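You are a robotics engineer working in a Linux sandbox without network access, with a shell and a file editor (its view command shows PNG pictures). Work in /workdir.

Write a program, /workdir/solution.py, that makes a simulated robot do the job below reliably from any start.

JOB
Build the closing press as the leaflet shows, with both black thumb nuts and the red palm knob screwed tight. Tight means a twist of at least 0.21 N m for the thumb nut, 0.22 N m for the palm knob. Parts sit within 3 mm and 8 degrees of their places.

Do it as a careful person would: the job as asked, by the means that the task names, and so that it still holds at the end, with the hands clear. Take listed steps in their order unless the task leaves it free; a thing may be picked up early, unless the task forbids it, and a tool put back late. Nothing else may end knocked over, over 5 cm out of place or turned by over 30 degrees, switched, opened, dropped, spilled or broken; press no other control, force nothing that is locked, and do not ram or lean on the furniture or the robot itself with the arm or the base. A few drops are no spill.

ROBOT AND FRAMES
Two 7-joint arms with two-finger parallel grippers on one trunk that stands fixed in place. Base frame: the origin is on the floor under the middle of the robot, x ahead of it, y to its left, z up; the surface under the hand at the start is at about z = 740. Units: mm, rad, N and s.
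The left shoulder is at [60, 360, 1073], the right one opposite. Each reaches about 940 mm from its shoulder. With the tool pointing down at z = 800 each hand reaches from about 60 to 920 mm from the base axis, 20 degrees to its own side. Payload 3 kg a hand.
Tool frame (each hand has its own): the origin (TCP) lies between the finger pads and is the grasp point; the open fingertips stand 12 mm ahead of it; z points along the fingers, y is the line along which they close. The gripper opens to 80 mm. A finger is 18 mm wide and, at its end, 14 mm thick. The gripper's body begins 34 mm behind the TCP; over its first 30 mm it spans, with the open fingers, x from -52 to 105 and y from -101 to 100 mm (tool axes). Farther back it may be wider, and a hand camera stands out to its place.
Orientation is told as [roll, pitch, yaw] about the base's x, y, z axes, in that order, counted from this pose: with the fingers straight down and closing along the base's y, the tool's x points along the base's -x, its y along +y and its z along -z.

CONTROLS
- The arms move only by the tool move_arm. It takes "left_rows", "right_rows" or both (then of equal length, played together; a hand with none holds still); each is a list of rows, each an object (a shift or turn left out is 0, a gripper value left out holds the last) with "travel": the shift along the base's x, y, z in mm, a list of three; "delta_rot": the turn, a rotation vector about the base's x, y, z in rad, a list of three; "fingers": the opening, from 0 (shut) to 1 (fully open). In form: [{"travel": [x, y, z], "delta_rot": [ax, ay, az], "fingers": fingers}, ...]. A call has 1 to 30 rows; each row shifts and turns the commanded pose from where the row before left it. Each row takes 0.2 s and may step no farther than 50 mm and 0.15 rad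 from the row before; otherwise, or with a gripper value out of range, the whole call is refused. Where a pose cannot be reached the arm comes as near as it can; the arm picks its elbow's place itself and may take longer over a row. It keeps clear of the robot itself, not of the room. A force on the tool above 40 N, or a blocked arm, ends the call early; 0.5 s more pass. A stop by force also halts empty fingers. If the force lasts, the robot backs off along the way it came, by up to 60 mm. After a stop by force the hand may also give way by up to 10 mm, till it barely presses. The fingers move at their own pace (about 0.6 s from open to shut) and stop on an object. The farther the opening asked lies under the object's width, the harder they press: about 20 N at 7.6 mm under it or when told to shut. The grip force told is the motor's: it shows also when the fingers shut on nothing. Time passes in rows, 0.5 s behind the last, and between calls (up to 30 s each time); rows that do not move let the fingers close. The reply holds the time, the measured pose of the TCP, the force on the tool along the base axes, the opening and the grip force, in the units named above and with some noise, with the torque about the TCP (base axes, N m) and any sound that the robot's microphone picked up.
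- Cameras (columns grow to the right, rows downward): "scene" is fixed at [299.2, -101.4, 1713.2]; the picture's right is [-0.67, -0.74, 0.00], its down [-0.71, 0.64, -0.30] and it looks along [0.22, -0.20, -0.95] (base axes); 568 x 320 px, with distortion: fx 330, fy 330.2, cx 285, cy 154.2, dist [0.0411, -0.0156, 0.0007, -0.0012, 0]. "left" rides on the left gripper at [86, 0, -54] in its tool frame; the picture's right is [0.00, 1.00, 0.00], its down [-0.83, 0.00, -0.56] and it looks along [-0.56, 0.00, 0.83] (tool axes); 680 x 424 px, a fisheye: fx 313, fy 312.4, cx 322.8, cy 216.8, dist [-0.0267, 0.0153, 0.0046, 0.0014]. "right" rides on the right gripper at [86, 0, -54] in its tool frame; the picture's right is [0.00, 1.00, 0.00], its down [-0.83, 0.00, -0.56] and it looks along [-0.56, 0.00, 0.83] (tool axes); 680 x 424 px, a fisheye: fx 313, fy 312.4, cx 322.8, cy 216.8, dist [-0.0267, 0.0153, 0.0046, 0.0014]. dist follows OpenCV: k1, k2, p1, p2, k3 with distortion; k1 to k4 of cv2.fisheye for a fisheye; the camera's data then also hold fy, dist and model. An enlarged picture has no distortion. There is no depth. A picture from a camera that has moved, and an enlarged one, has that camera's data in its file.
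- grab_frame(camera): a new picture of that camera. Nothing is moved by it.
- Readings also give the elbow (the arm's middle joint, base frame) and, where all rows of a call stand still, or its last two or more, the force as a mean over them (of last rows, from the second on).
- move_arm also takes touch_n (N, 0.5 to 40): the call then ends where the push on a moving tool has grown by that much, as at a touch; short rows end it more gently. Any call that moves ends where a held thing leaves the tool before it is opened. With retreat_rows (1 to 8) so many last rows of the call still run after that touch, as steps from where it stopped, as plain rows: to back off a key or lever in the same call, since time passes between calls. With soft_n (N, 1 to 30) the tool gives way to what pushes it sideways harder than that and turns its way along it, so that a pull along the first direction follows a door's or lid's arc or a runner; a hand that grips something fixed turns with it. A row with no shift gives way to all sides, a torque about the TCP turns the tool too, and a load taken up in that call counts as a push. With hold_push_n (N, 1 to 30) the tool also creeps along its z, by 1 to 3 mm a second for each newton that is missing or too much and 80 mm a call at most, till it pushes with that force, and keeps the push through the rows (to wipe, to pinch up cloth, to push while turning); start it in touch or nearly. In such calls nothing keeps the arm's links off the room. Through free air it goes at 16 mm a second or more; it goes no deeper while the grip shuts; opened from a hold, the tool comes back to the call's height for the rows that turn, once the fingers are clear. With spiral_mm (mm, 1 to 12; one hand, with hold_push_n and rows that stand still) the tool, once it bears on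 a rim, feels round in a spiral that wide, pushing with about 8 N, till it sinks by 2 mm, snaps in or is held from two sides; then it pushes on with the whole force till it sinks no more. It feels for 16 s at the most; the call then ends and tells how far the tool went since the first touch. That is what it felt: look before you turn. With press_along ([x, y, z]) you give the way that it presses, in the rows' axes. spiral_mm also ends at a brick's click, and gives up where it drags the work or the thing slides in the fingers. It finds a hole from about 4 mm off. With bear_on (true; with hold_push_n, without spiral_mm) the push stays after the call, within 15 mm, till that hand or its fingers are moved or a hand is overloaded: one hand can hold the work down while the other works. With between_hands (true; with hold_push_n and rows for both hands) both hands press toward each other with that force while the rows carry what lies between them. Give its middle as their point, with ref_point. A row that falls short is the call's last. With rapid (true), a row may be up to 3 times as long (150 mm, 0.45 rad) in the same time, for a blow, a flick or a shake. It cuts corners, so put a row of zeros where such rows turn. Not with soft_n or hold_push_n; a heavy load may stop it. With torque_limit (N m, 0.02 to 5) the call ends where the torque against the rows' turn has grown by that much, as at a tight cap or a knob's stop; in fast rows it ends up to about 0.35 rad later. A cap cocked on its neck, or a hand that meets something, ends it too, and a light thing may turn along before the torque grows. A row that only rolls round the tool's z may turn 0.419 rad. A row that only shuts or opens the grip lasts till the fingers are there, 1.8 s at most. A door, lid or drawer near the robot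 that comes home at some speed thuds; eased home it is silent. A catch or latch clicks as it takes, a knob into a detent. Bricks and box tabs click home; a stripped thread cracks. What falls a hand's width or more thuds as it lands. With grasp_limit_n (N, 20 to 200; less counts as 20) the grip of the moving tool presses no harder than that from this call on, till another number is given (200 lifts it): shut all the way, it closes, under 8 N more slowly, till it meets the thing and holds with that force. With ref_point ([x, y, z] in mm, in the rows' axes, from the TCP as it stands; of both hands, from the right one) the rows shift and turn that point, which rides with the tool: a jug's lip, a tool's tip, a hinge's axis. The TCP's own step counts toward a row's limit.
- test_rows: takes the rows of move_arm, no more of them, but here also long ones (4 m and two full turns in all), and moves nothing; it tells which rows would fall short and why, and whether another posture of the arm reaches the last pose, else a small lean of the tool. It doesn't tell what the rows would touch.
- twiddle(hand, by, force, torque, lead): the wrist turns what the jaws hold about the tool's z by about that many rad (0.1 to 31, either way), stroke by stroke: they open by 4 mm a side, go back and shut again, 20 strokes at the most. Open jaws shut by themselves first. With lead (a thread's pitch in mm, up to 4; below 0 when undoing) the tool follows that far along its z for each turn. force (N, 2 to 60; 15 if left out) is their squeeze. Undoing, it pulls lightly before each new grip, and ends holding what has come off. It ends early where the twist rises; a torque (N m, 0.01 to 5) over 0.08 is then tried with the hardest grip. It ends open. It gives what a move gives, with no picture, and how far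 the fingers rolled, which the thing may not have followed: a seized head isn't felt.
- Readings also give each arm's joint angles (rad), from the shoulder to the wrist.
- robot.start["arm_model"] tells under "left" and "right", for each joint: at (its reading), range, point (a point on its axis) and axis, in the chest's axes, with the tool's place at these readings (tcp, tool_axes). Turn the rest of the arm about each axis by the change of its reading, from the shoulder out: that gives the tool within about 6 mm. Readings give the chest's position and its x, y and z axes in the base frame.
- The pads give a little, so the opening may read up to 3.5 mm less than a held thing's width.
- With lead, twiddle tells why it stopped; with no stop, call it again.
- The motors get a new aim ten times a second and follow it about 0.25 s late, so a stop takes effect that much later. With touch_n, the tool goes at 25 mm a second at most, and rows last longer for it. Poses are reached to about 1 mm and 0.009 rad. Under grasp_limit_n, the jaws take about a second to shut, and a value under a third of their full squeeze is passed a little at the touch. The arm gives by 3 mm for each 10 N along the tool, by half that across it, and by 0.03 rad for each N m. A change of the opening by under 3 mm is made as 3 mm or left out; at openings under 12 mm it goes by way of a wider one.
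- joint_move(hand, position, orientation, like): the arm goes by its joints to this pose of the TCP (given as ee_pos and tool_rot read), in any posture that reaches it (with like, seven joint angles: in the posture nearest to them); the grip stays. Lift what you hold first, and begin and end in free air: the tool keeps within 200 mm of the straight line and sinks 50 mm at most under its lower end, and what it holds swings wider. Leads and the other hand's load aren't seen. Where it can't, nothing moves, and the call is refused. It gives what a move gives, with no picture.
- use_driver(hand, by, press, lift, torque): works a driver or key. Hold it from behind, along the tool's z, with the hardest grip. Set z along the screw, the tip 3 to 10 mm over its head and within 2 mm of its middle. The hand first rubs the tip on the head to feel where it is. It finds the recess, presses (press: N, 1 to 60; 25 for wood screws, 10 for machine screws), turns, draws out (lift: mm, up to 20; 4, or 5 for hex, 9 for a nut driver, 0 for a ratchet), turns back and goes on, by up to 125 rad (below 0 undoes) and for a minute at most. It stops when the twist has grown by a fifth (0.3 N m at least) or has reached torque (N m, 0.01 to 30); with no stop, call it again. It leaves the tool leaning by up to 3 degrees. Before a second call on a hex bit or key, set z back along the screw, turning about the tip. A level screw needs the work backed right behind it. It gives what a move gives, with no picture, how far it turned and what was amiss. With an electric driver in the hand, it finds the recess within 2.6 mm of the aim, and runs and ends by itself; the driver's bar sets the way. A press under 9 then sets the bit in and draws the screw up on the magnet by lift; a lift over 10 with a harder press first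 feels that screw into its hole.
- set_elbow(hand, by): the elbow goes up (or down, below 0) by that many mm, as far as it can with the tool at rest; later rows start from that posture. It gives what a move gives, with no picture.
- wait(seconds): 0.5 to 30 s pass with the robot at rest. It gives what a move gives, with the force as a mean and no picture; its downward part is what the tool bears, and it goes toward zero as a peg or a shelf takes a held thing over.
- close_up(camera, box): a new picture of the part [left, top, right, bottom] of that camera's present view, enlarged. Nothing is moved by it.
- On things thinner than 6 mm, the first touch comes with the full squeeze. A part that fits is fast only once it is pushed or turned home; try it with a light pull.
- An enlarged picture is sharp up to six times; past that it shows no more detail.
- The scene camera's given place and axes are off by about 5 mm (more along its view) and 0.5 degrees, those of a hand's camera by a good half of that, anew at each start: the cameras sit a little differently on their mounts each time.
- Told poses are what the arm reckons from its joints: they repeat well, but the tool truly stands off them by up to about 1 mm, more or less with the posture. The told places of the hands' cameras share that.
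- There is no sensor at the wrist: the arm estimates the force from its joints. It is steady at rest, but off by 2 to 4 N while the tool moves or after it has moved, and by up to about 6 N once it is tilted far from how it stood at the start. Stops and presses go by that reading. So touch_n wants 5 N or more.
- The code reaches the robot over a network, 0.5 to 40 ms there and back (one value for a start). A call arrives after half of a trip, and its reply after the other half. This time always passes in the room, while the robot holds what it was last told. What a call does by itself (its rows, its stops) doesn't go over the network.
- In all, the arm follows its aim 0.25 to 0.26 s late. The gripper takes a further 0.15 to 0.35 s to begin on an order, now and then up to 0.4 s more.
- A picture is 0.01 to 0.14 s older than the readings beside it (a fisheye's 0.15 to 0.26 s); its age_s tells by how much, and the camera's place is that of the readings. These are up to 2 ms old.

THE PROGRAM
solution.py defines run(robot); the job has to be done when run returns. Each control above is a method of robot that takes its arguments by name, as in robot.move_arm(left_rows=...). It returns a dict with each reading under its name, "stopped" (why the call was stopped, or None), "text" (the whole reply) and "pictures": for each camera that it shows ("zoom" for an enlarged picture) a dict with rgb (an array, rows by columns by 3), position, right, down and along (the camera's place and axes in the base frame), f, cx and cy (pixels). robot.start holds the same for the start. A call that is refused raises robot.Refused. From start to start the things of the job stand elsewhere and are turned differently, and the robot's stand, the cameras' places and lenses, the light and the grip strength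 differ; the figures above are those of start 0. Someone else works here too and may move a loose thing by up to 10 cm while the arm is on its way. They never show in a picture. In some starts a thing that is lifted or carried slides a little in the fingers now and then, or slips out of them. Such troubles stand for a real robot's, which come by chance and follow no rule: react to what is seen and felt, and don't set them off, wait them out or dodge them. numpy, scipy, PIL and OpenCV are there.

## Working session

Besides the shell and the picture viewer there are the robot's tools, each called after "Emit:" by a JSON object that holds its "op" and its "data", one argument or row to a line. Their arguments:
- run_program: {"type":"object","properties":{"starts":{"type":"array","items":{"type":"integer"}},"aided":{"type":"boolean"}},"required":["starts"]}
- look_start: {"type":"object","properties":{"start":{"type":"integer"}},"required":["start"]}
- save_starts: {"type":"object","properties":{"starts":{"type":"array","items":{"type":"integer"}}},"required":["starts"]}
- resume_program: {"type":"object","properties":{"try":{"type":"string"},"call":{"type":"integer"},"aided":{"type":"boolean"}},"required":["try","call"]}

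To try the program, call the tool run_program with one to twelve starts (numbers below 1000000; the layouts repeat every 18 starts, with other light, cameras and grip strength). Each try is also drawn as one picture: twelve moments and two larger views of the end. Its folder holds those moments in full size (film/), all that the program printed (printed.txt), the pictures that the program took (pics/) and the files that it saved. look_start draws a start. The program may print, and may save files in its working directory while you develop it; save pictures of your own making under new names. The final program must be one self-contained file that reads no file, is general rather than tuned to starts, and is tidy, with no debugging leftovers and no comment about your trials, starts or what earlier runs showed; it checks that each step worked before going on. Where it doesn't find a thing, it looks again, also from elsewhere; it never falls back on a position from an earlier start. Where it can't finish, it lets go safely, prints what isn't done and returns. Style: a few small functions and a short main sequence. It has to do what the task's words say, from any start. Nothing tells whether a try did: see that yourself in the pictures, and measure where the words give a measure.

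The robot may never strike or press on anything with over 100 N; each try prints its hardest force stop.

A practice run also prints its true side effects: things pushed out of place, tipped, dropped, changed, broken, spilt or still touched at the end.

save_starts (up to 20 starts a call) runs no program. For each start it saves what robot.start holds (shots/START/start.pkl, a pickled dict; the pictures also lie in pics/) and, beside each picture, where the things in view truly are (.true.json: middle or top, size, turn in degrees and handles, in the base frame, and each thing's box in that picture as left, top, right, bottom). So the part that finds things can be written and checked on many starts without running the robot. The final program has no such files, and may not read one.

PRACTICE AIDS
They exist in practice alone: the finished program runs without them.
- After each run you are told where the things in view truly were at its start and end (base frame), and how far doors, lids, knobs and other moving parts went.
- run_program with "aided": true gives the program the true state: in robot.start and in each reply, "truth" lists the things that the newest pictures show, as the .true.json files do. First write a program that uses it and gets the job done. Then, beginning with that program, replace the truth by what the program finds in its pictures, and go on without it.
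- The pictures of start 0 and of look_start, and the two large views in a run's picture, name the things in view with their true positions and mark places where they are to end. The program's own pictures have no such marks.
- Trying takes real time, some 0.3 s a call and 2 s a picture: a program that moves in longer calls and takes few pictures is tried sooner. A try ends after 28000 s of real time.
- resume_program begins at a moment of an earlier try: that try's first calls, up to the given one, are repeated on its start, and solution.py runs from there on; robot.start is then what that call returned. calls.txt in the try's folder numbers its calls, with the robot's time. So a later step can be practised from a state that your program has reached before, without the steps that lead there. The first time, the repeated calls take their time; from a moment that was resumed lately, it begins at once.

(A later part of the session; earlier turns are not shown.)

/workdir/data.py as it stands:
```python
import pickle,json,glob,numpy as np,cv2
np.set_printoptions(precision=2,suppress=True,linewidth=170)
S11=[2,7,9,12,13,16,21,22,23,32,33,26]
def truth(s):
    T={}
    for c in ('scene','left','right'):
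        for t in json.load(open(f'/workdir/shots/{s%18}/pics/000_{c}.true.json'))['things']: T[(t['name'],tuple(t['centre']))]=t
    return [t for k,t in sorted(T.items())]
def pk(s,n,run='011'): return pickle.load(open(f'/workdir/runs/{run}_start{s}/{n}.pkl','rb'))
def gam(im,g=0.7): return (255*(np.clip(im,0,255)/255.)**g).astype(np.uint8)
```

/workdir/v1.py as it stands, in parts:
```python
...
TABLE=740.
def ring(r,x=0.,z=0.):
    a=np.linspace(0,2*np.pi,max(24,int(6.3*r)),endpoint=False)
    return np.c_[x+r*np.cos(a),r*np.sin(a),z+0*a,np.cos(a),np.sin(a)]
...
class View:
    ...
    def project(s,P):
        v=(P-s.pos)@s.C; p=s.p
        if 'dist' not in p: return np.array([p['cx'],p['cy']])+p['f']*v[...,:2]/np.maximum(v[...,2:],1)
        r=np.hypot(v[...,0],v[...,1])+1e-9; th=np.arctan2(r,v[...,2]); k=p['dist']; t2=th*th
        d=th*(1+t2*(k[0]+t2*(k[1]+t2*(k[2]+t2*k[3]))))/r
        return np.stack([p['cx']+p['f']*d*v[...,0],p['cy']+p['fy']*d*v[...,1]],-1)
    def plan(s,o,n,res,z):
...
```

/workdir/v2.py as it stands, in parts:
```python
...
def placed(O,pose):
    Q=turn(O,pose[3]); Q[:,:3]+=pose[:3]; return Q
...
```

View /workdir/pics/leaf_row2.png

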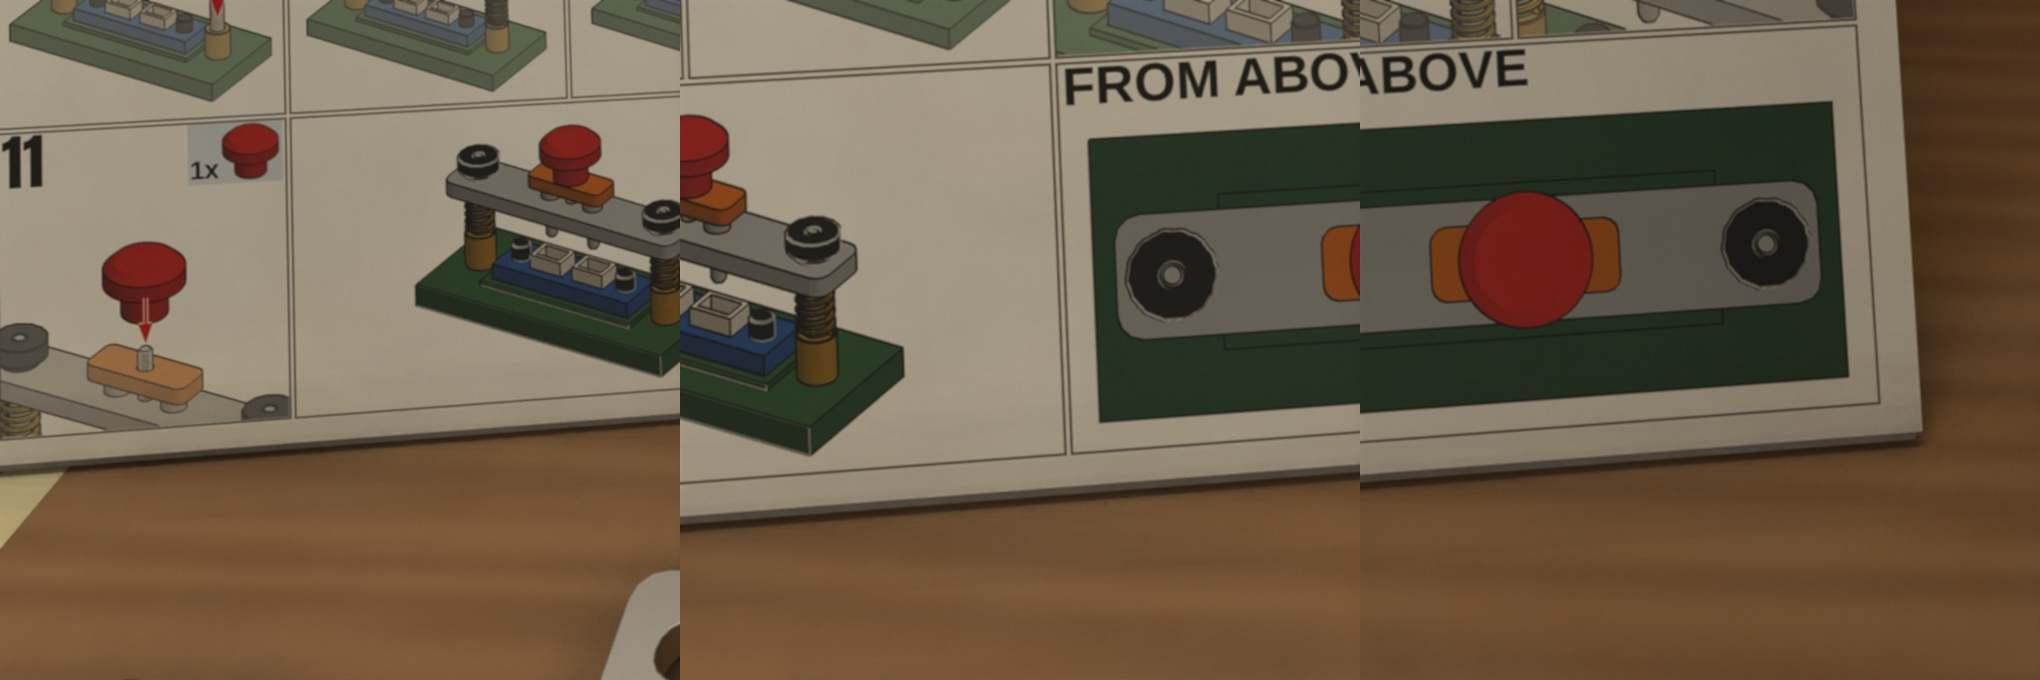

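```bash
cd /workdir && python3 -c "
from data import *
ims=[]
for n in ['side_knob','top_knob','side_bar','side_nut','side_post','side_spring']:
    p=pk(0,n,'006'); print(n,p['rgb'].shape,p['position'],p['along'],p['f'],[k for k in p])
    ims.append(cv2.resize(gam(p['rgb'])[:,:,::-1],(450,450)))
cv2.imwrite('pics/t.png',np.vstack([np.hstack(ims[:3]),np.hstack(ims[3:])]))
"
```

```text
side_knob (680, 680, 3) [ 198.4 -589.4  836.6] [ 0.89  0.   -0.46] 2137.7 ['position', 'right', 'down', 'along', 'f', 'cx', 'cy', 'age_s', 'rgb', 'tcp', 'R', 'name']
top_knob (680, 680, 3) [ 490.5 -589.9  970.2] [-0.01 -0.   -1.  ] 1053.3 ['position', 'right', 'down', 'along', 'f', 'cx', 'cy', 'age_s', 'rgb', 'tcp', 'R', 'name']
side_bar (680, 680, 3) [449.6 -29.1 979.2] [ 0. -1. -0.] 2536.7 ['position', 'right', 'down', 'along', 'f', 'cx', 'cy', 'age_s', 'rgb', 'tcp', 'R', 'name', 'otcp', 'oR', 'z0']
side_nut (680, 680, 3) [449.9 -29.  979.4] [ 0. -1. -0.] 2536.7 ['position', 'right', 'down', 'along', 'f', 'cx', 'cy', 'age_s', 'rgb', 'tcp', 'R', 'name', 'otcp', 'oR', 'z0']
side_post (680, 680, 3) [ 281.9 -458.6  924.1] [ 0.73  0.31 -0.61] 1315.5 ['position', 'right', 'down', 'along', 'f', 'cx', 'cy', 'age_s', 'rgb', 'tcp', 'R', 'name']
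side_spring (680, 680, 3) [449.8 -29.  979.5] [ 0. -1. -0.] 2536.7 ['position', 'right', 'down', 'along', 'f', 'cx', 'cy', 'age_s', 'rgb', 'tcp', 'R', 'name', 'otcp', 'oR', 'z0']
```

View /workdir/pics/t.png

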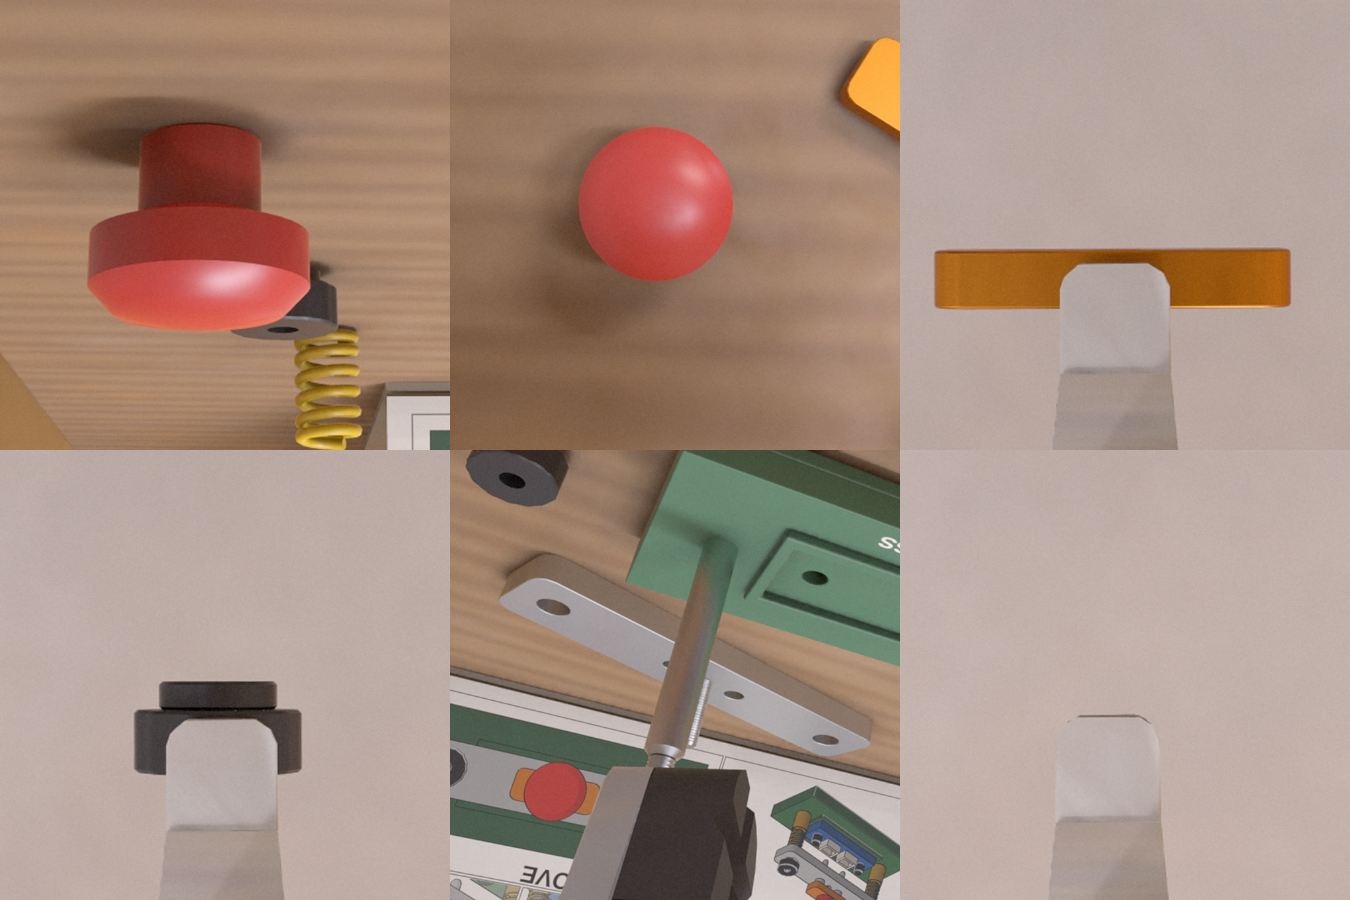

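```bash
cd /workdir && cat > v4.py <<'EOF'
from v2 import *
M=pickle.load(open('mounts.pkl','rb'))
def relief(V,o,n,res,zs):
    S=[]
    for z in zs:
        G=0;N=0;W=0;A=0;cnt=0
        for v in V:
            im,w=v.plan(o,n,res,TABLE+z)
            g=np.dstack([cv2.Sobel(im,-1,0,1,scale=1/8),cv2.Sobel(im,-1,1,0,scale=1/8)])
            m=np.linalg.norm(g,axis=2)
            G=G+(w/np.hypot(m,0.04))[...,None]*g; W=W+w; A=A+w[...,None]*im
        S.append(cv2.blur((np.linalg.norm(G,axis=2)/(W+0.5))**2,(3,3)))
        if z==0: flat=A/(W[...,None]+1e-6)
    return np.array(S),flat
if __name__=='__main__':
  out=[]
  for s in map(int,sys.argv[1:]):
    B=[t for t in truth(s) if t['name']=='press base'][0]['centre']
    V=[View(pk(s,'s%02d'%i),M[s]) for i in range(12)]; t0=time.time()
    zs=np.arange(0,220,4); res=2; o=(B[0]-330,B[1]-420); n=(380,460)
    S,flat=relief(V,o,n,res,zs); print(time.time()-t0)
    np.save('/tmp/S%d.npy'%s,S)
    k=S.argmax(0); best=S.max(0)
    h=np.where(best>0.2,zs[k],0)
    im=cv2.applyColorMap(np.clip(h*255/200,0,255).astype(np.uint8),cv2.COLORMAP_TURBO); im[best<=0.2]=0
    L=flat[...,0]; rgb=np.dstack([L+(2*flat[...,1]+flat[...,2])/4.5,L+(flat[...,2]-flat[...,1])/4.5,L-(flat[...,1]+2*flat[...,2])/4.5])
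    rgb=np.exp(rgb); rgb=gam(rgb*110/np.median(rgb))[:,:,::-1]
    out.append(cv2.resize(np.hstack([rgb,im]),None,fx=1.7,fy=1.7))
  cv2.imwrite('pics/t.png',np.vstack(out))
EOF
python3 v4.py 2 12
```

```text
8.870506048202515
9.83038592338562
```

View /workdir/pics/t.png

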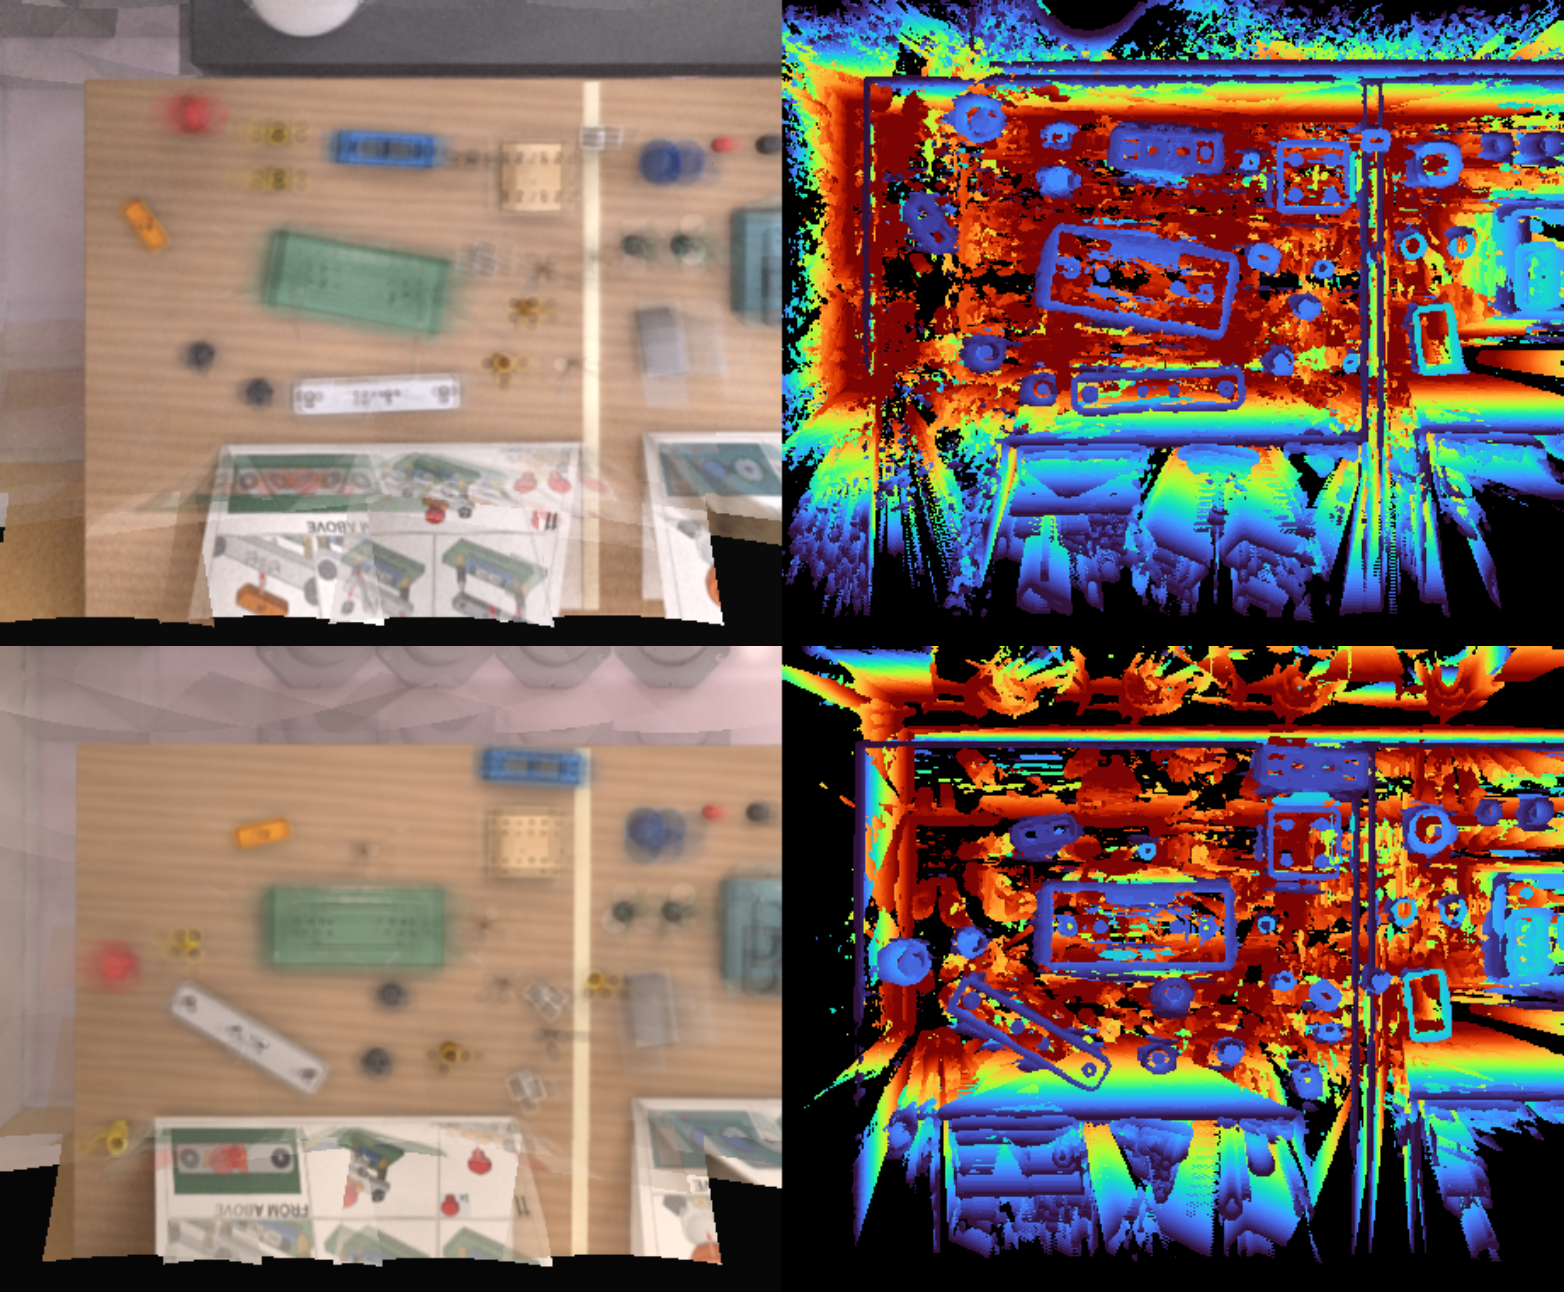

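View /workdir/pics/all_scene.png

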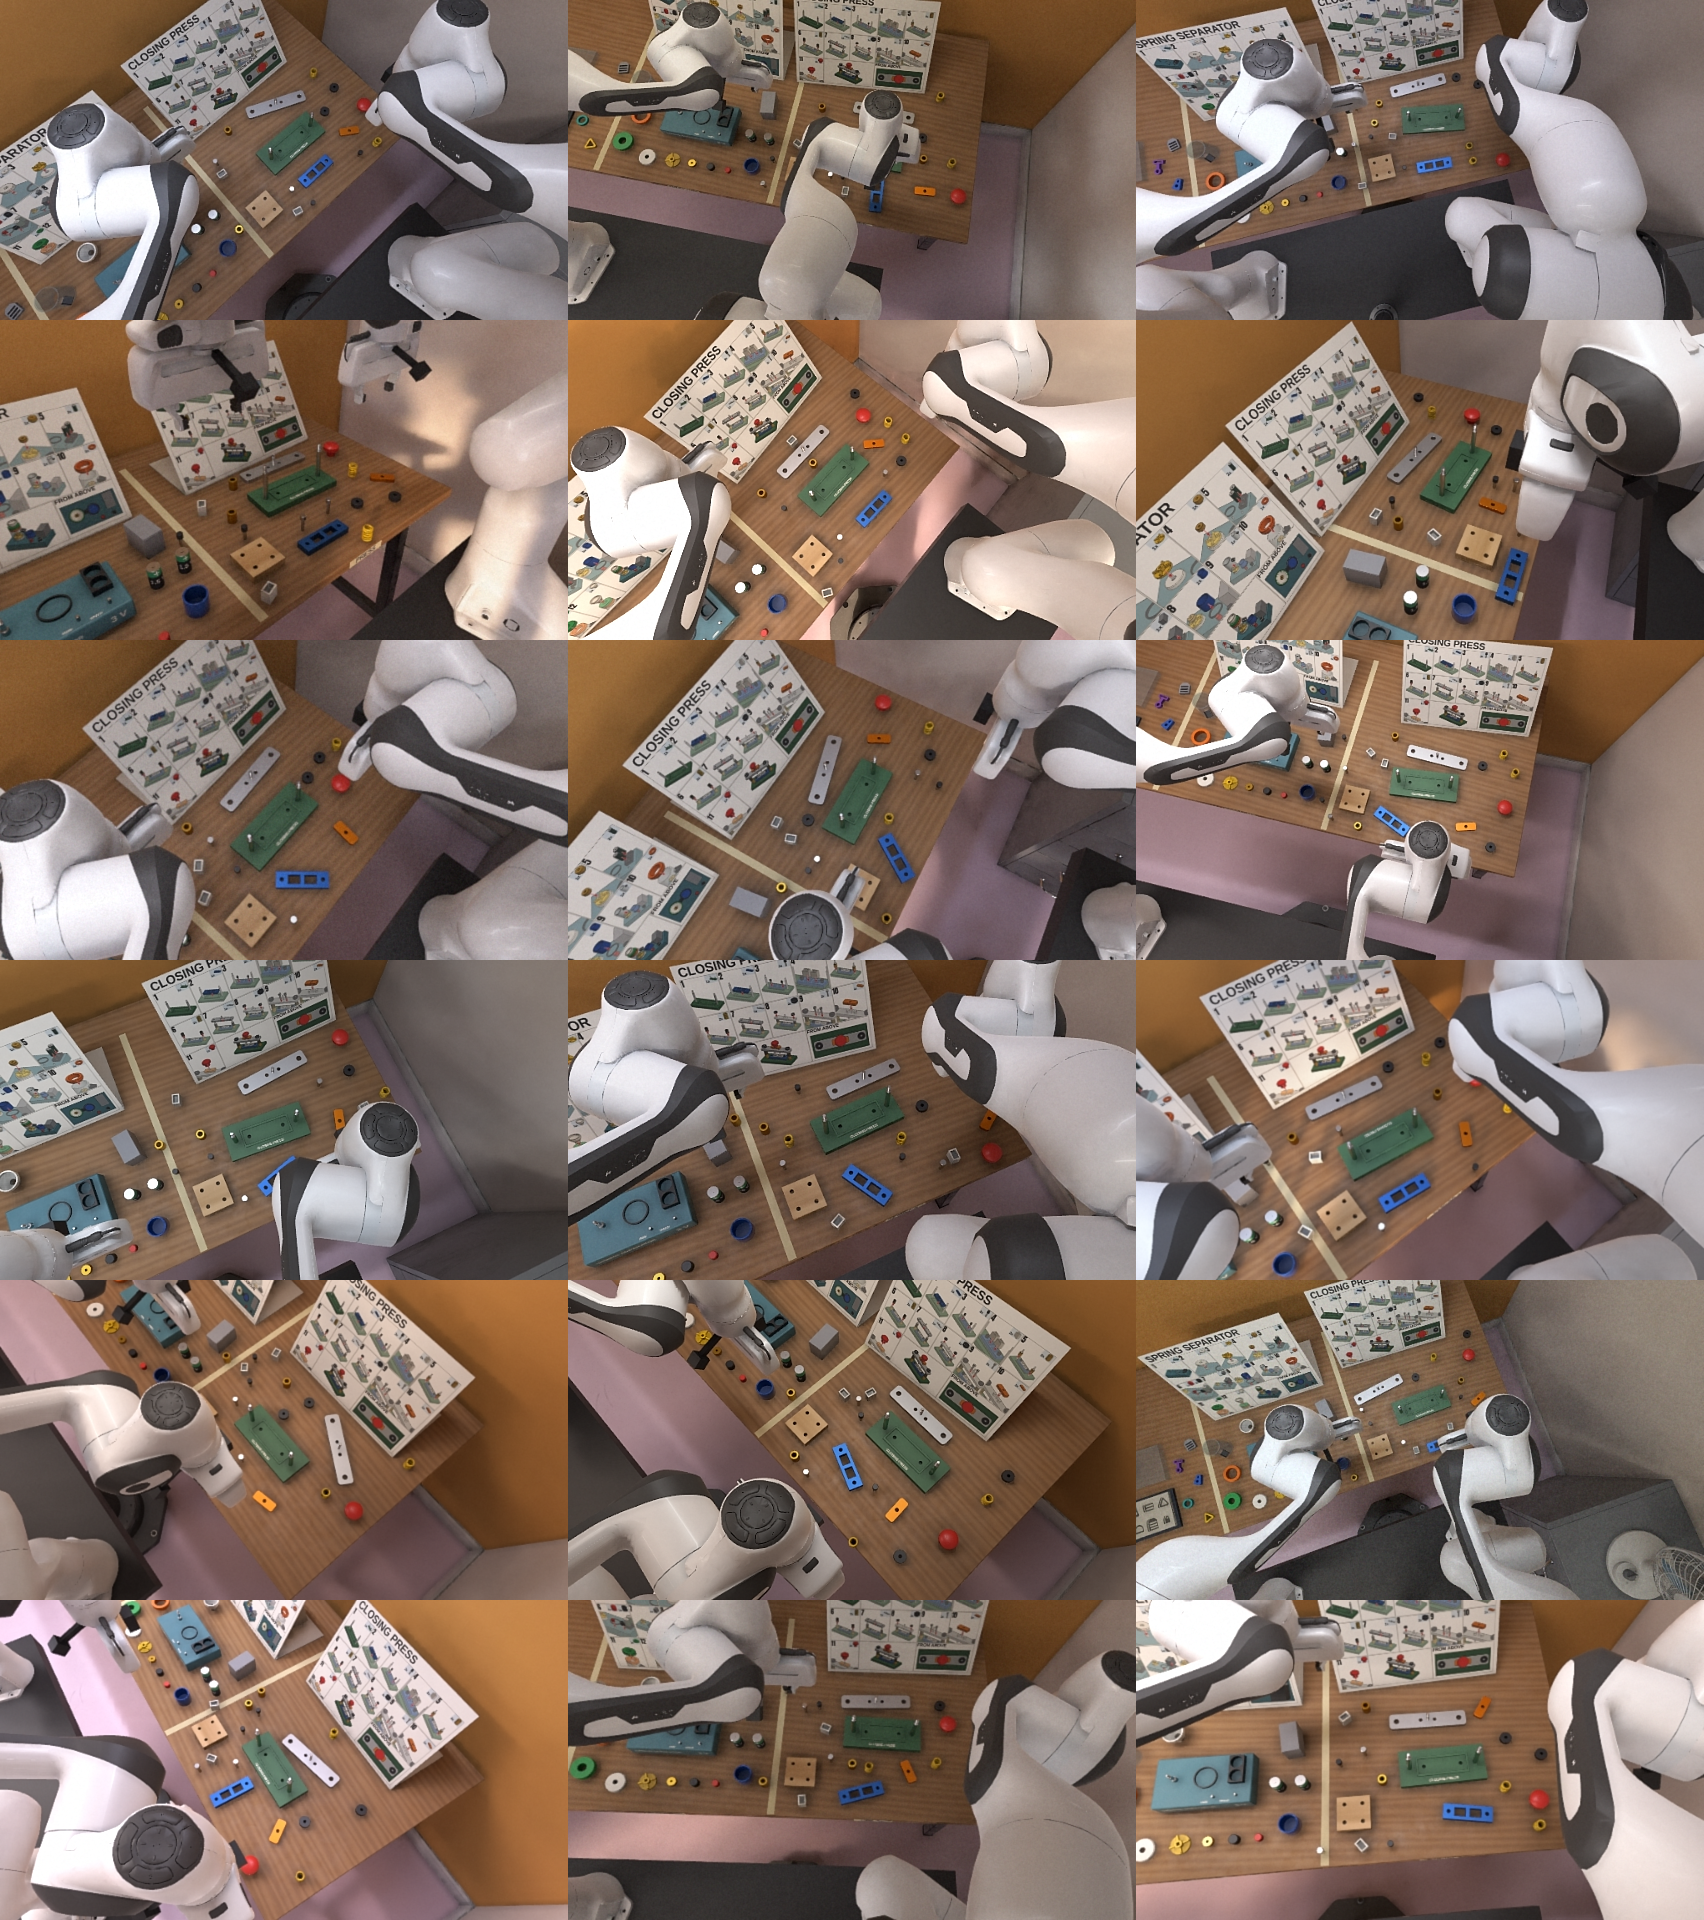

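```bash
cd /workdir && cat > v4.py <<'EOF'
from v2 import *
M=pickle.load(open('mounts.pkl','rb'))
def relief(V,o,n,res,zs):
    S=[];Ws=[]
    for z in zs:
        G=0;W=0;A=0;Q=0
        for v in V:
            im,w=v.plan(o,n,res,TABLE+z); w=np.sqrt(w)
            g=np.dstack([cv2.Sobel(im,-1,0,1,scale=1/8),cv2.Sobel(im,-1,1,0,scale=1/8)])
            m=np.linalg.norm(g,axis=2)
            G=G+(w/np.hypot(m,0.05))[...,None]*g; W=W+w; A=A+w[...,None]*im
        S.append(np.linalg.norm(G,axis=2)); Ws.append(W)
        if z==0: flat=A/(W[...,None]+1e-6)
    return np.array(S),np.array(Ws),flat
if __name__=='__main__':
  for s in map(int,sys.argv[1:]):
    B=[t for t in truth(s) if t['name']=='press base'][0]['centre']
    V=[View(pk(s,'s%02d'%i),M[s]) for i in range(12)]; t0=time.time()
    zs=np.arange(0,160,4); res=2; o=(B[0]-330,B[1]-420); n=(380,460)
    S,W,flat=relief(V,o,n,res,zs); print(time.time()-t0)
    np.savez('/tmp/S%d.npz'%s,S=S,W=W,flat=flat,zs=zs)
EOF
python3 v4.py 2 12 16 7
cat > v4s.py <<'EOF'
from data import *
import sys
from scipy import ndimage
out=[]
for s in (2,12,16,7):
    d=np.load('/tmp/S%d.npz'%s); S,W,zs=d['S'],d['W'],d['zs']
    C=ndimage.uniform_filter(S/(W+1.2),(1,3,3))
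    lo=np.maximum(np.concatenate([C[:1].repeat(5,0)*0,C[:-5]]),np.concatenate([C[5:],C[-1:].repeat(5,0)]))
    k=C.argmax(0); best=C.max(0); sharp=np.take_along_axis(C-lo,k[None],0)[0]
    ok=(best>float(sys.argv[1]))&(sharp>float(sys.argv[2]))
    h=np.where(ok,zs[k],0)
    im=cv2.applyColorMap(np.clip(h*255/160,0,255).astype(np.uint8),cv2.COLORMAP_TURBO); im[~ok]=0
    out.append(cv2.resize(im,None,fx=1.7,fy=1.7,interpolation=0))
cv2.imwrite('pics/t.png',np.vstack([np.hstack(out[:2]),np.hstack(out[2:])]))
EOF
python3 v4s.py 0.4 0.12
```

```text
7.493738651275635
7.072802543640137
6.839306831359863
7.259965896606445
```

View /workdir/pics/t.png

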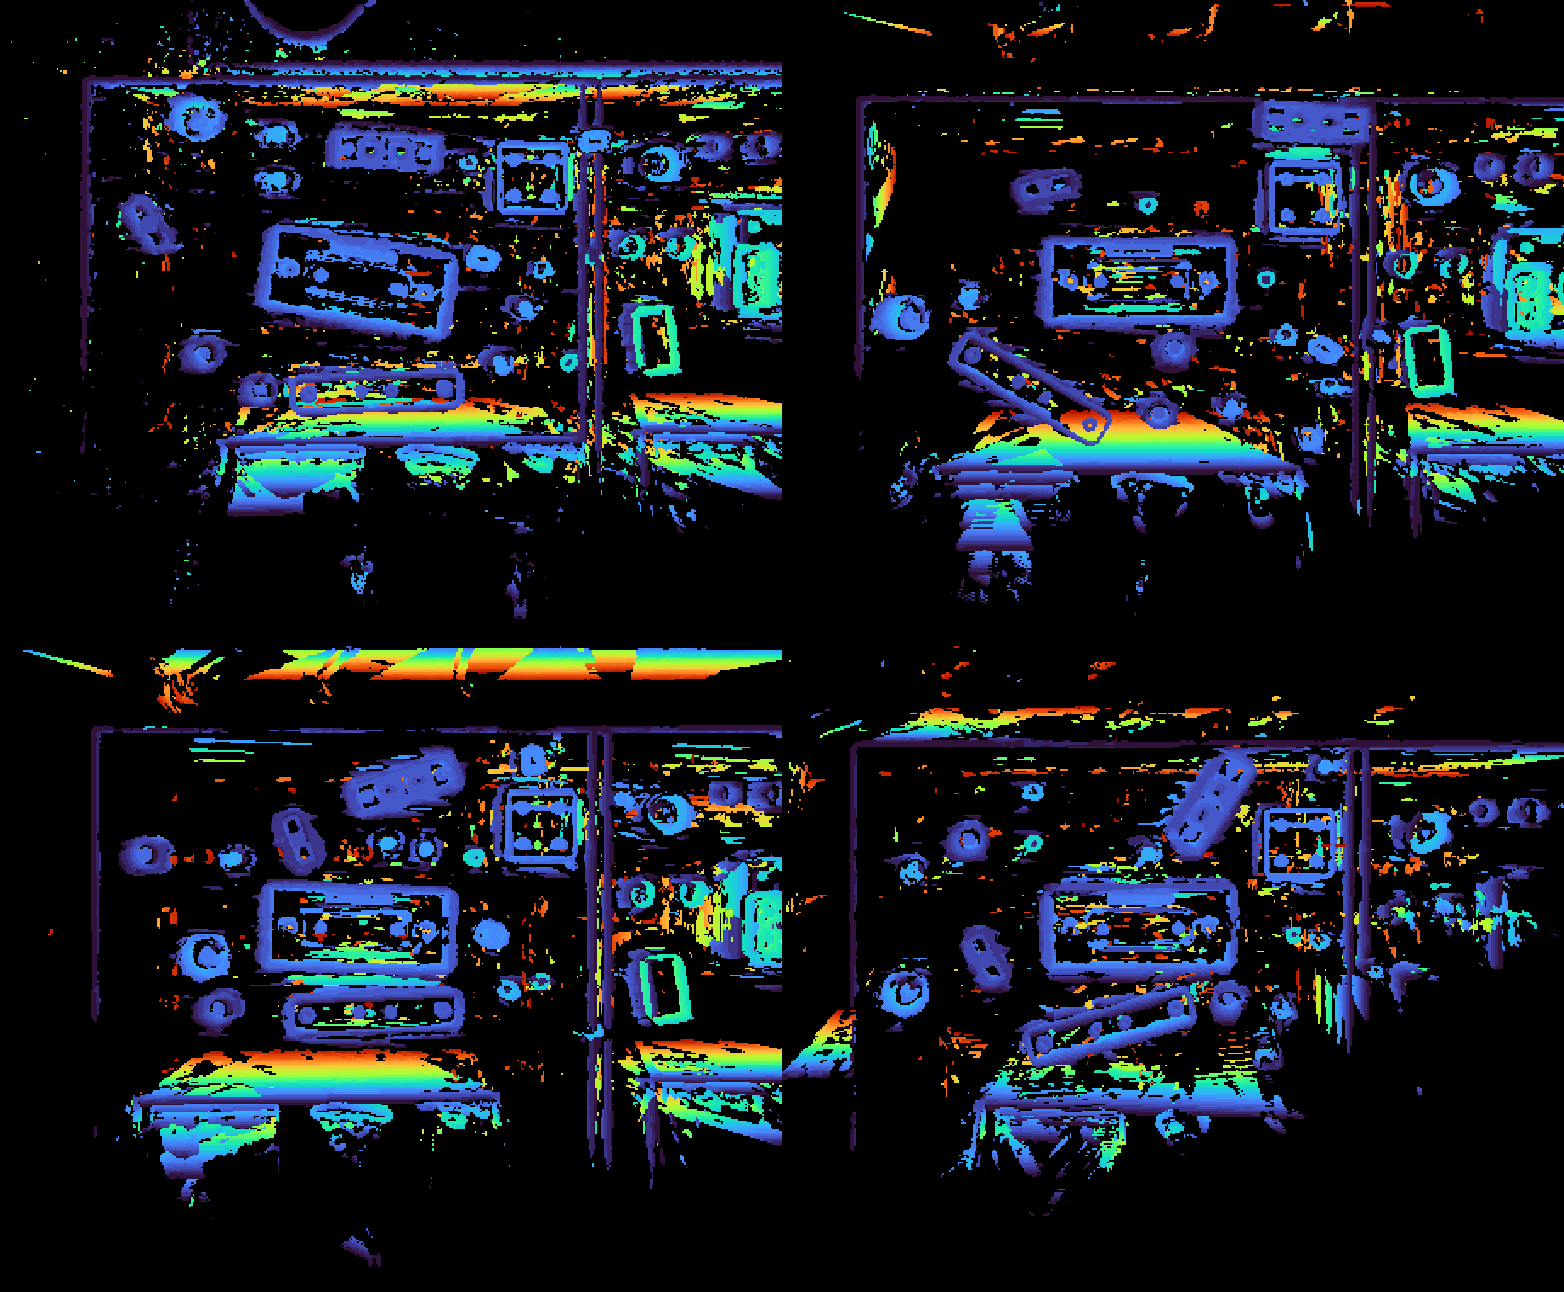

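```bash
cd /workdir && cat > v4s.py <<'EOF'
from v2 import *
M=pickle.load(open('mounts.pkl','rb'))
out=[]
for s in (2,12,16,7):
    B=[t for t in truth(s) if t['name']=='press base'][0]['centre']; o=(B[0]-330,B[1]-420)
    V=[View(pk(s,'s%02d'%i),M[s]) for i in range(12)]
    d=np.load('/tmp/S%d.npz'%s); S,W,zs=d['S'],d['W'],d['zs']; t0=time.time()
    C=ndimage.uniform_filter(S/(W+1.2),(1,2,2))
    k,i,j=np.nonzero(C>0.25); c=C[k,i,j]; P=np.c_[o[0]+2*i,o[1]+2*j,TABLE+zs[k]]
    wins=0;seen=0
    for v in V:
        u=np.clip(np.round(v.project(P)).astype(int),0,[679,423]); best=np.zeros((424,680),np.float32)
        np.maximum.at(best,(u[:,1],u[:,0]),c); best=cv2.dilate(best,np.ones((3,3)))
        ok=(v.img[u[:,1],u[:,0],3]>0)&(u[:,1]>0)
        wins=wins+ok*(c>0.85*best[u[:,1],u[:,0]]); seen=seen+ok
    keep=(wins>=float(sys.argv[1])*seen)&(wins>=4)&(c>float(sys.argv[2])); print(len(c),keep.sum(),time.time()-t0)
    h=np.full(C.shape[1:],-1); np.maximum.at(h,(i[keep],j[keep]),zs[k[keep]])
    im=cv2.applyColorMap(np.clip(h*255/160,0,255).astype(np.uint8),cv2.COLORMAP_TURBO); im[h<0]=0
    out.append(cv2.resize(im,None,fx=1.7,fy=1.7,interpolation=0))
cv2.imwrite('pics/t.png',np.vstack([np.hstack(out[:2]),np.hstack(out[2:])]))
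EOF
python3 v4s.py 0.65 0.4
```

```text
2970483 75238 3.908992290496826
1795631 60276 2.135390043258667
1875414 73311 2.382455587387085
1556781 35864 1.9018619060516357
```

View /workdir/pics/t.png

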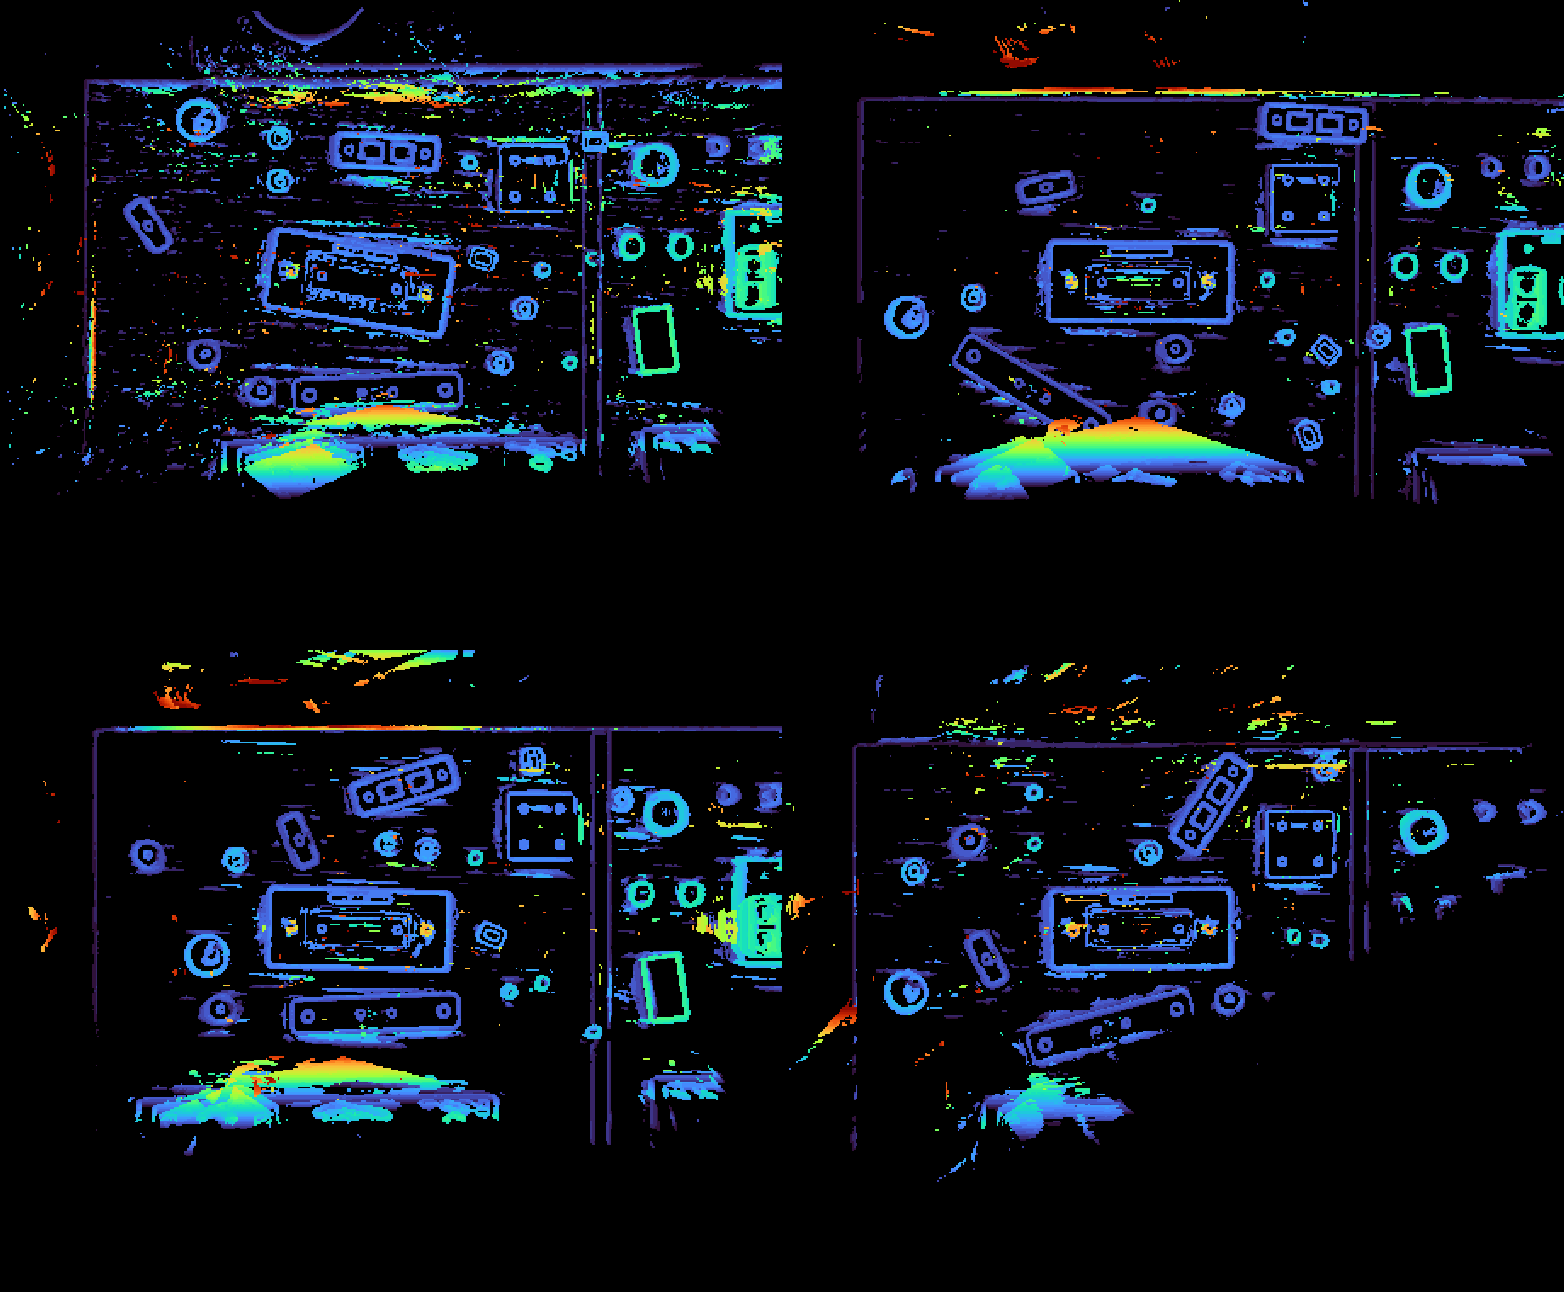

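```bash
cd /workdir
python3 -c "
from data import *
d=pickle.load(open('shots/0/start.pkl','rb')); m=d['arm_model']['right']
print({k:v for k,v in m.items()} if isinstance(m,dict) else m)
print(d['pictures']['right'].keys())
from v1 import *
a=View(pk(0,'side_knob','006')); b=View(pk(0,'top_knob','006'))
def ray(v,u): 
    r=v.C@np.array([(u[0]-v.p['cx'])/v.p['f'],(u[1]-v.p['cy'])/v.p['f'],1]); return r
k=680/450
r=ray(b,(k*(656-450),k*203.5)); c=b.pos+r*(766-b.pos[2])/r[2]; print(c, 154*k/b.p['f']*(b.pos[2]-766))
im=gam(a.p['rgb'])[:,:,::-1].copy(); im=cv2.resize(im,None,fx=1.5,fy=1.5)
o=np.array([c[0],c[1],740,0])
from v2 import placed
u0=a.project(np.array([[c[0],c[1],740.]]))[0]; 
for R,z in ((12,0),(22,17),(22,28),(18,33)):
    u=a.project(placed(ring(R,0,z),o)[:,:3])+[-2,-6]
    for q in u[::2]: cv2.circle(im,tuple((1.5*q).astype(int)),1,(255,255,0),-1)
cv2.imwrite('pics/t.png',im[100:850,80:800])
"
```

```text
{'at': [-0.46269, -0.58329, 0.04032, 2.6913, 0.02635, 1.03358, -0.44174], 'range': [[-2.86234, 2.86234], [-1.72788, 1.72788], [-2.86234, 2.86234], [0.10472, 3.03687], [-2.86234, 2.86234], [-0.57596, 3.12414], [-3.64774, 2.07694]], 'point': [[60.0, -360.0, 0.0], [60.0, -360.0, 0.0], [-95.7, -282.3, 263.8], [-32.7, -310.1, 309.2], [304.5, -467.4, 183.4], [304.5, -467.4, 183.4], [384.0, -505.0, 76.3]], 'axis': [[0.0, 0.0, 1.0], [0.4463, 0.8949, 0.0], [-0.4928, 0.2458, 0.8347], [0.4159, 0.9091, -0.0222], [0.7763, -0.3676, -0.5121], [0.4283, 0.9037, 0.0005], [-0.0001, 0.0006, -1.0]], 'slides': [False, False, False, False, False, False, False], 'tcp': [384.0, -505.0, -23.7], 'tool_axes': [[-1.0, 0.0008, 0.0001], [0.0008, 1.0, 0.0006], [-0.0001, 0.0006, -1.0]]}
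dict_keys(['position', 'right', 'down', 'along', 'f', 'cx', 'cy', 'fy', 'dist', 'model', 'age_s', 'rgb'])
[ 483.4  -595.65  766.  ] 45.114980431870215
```

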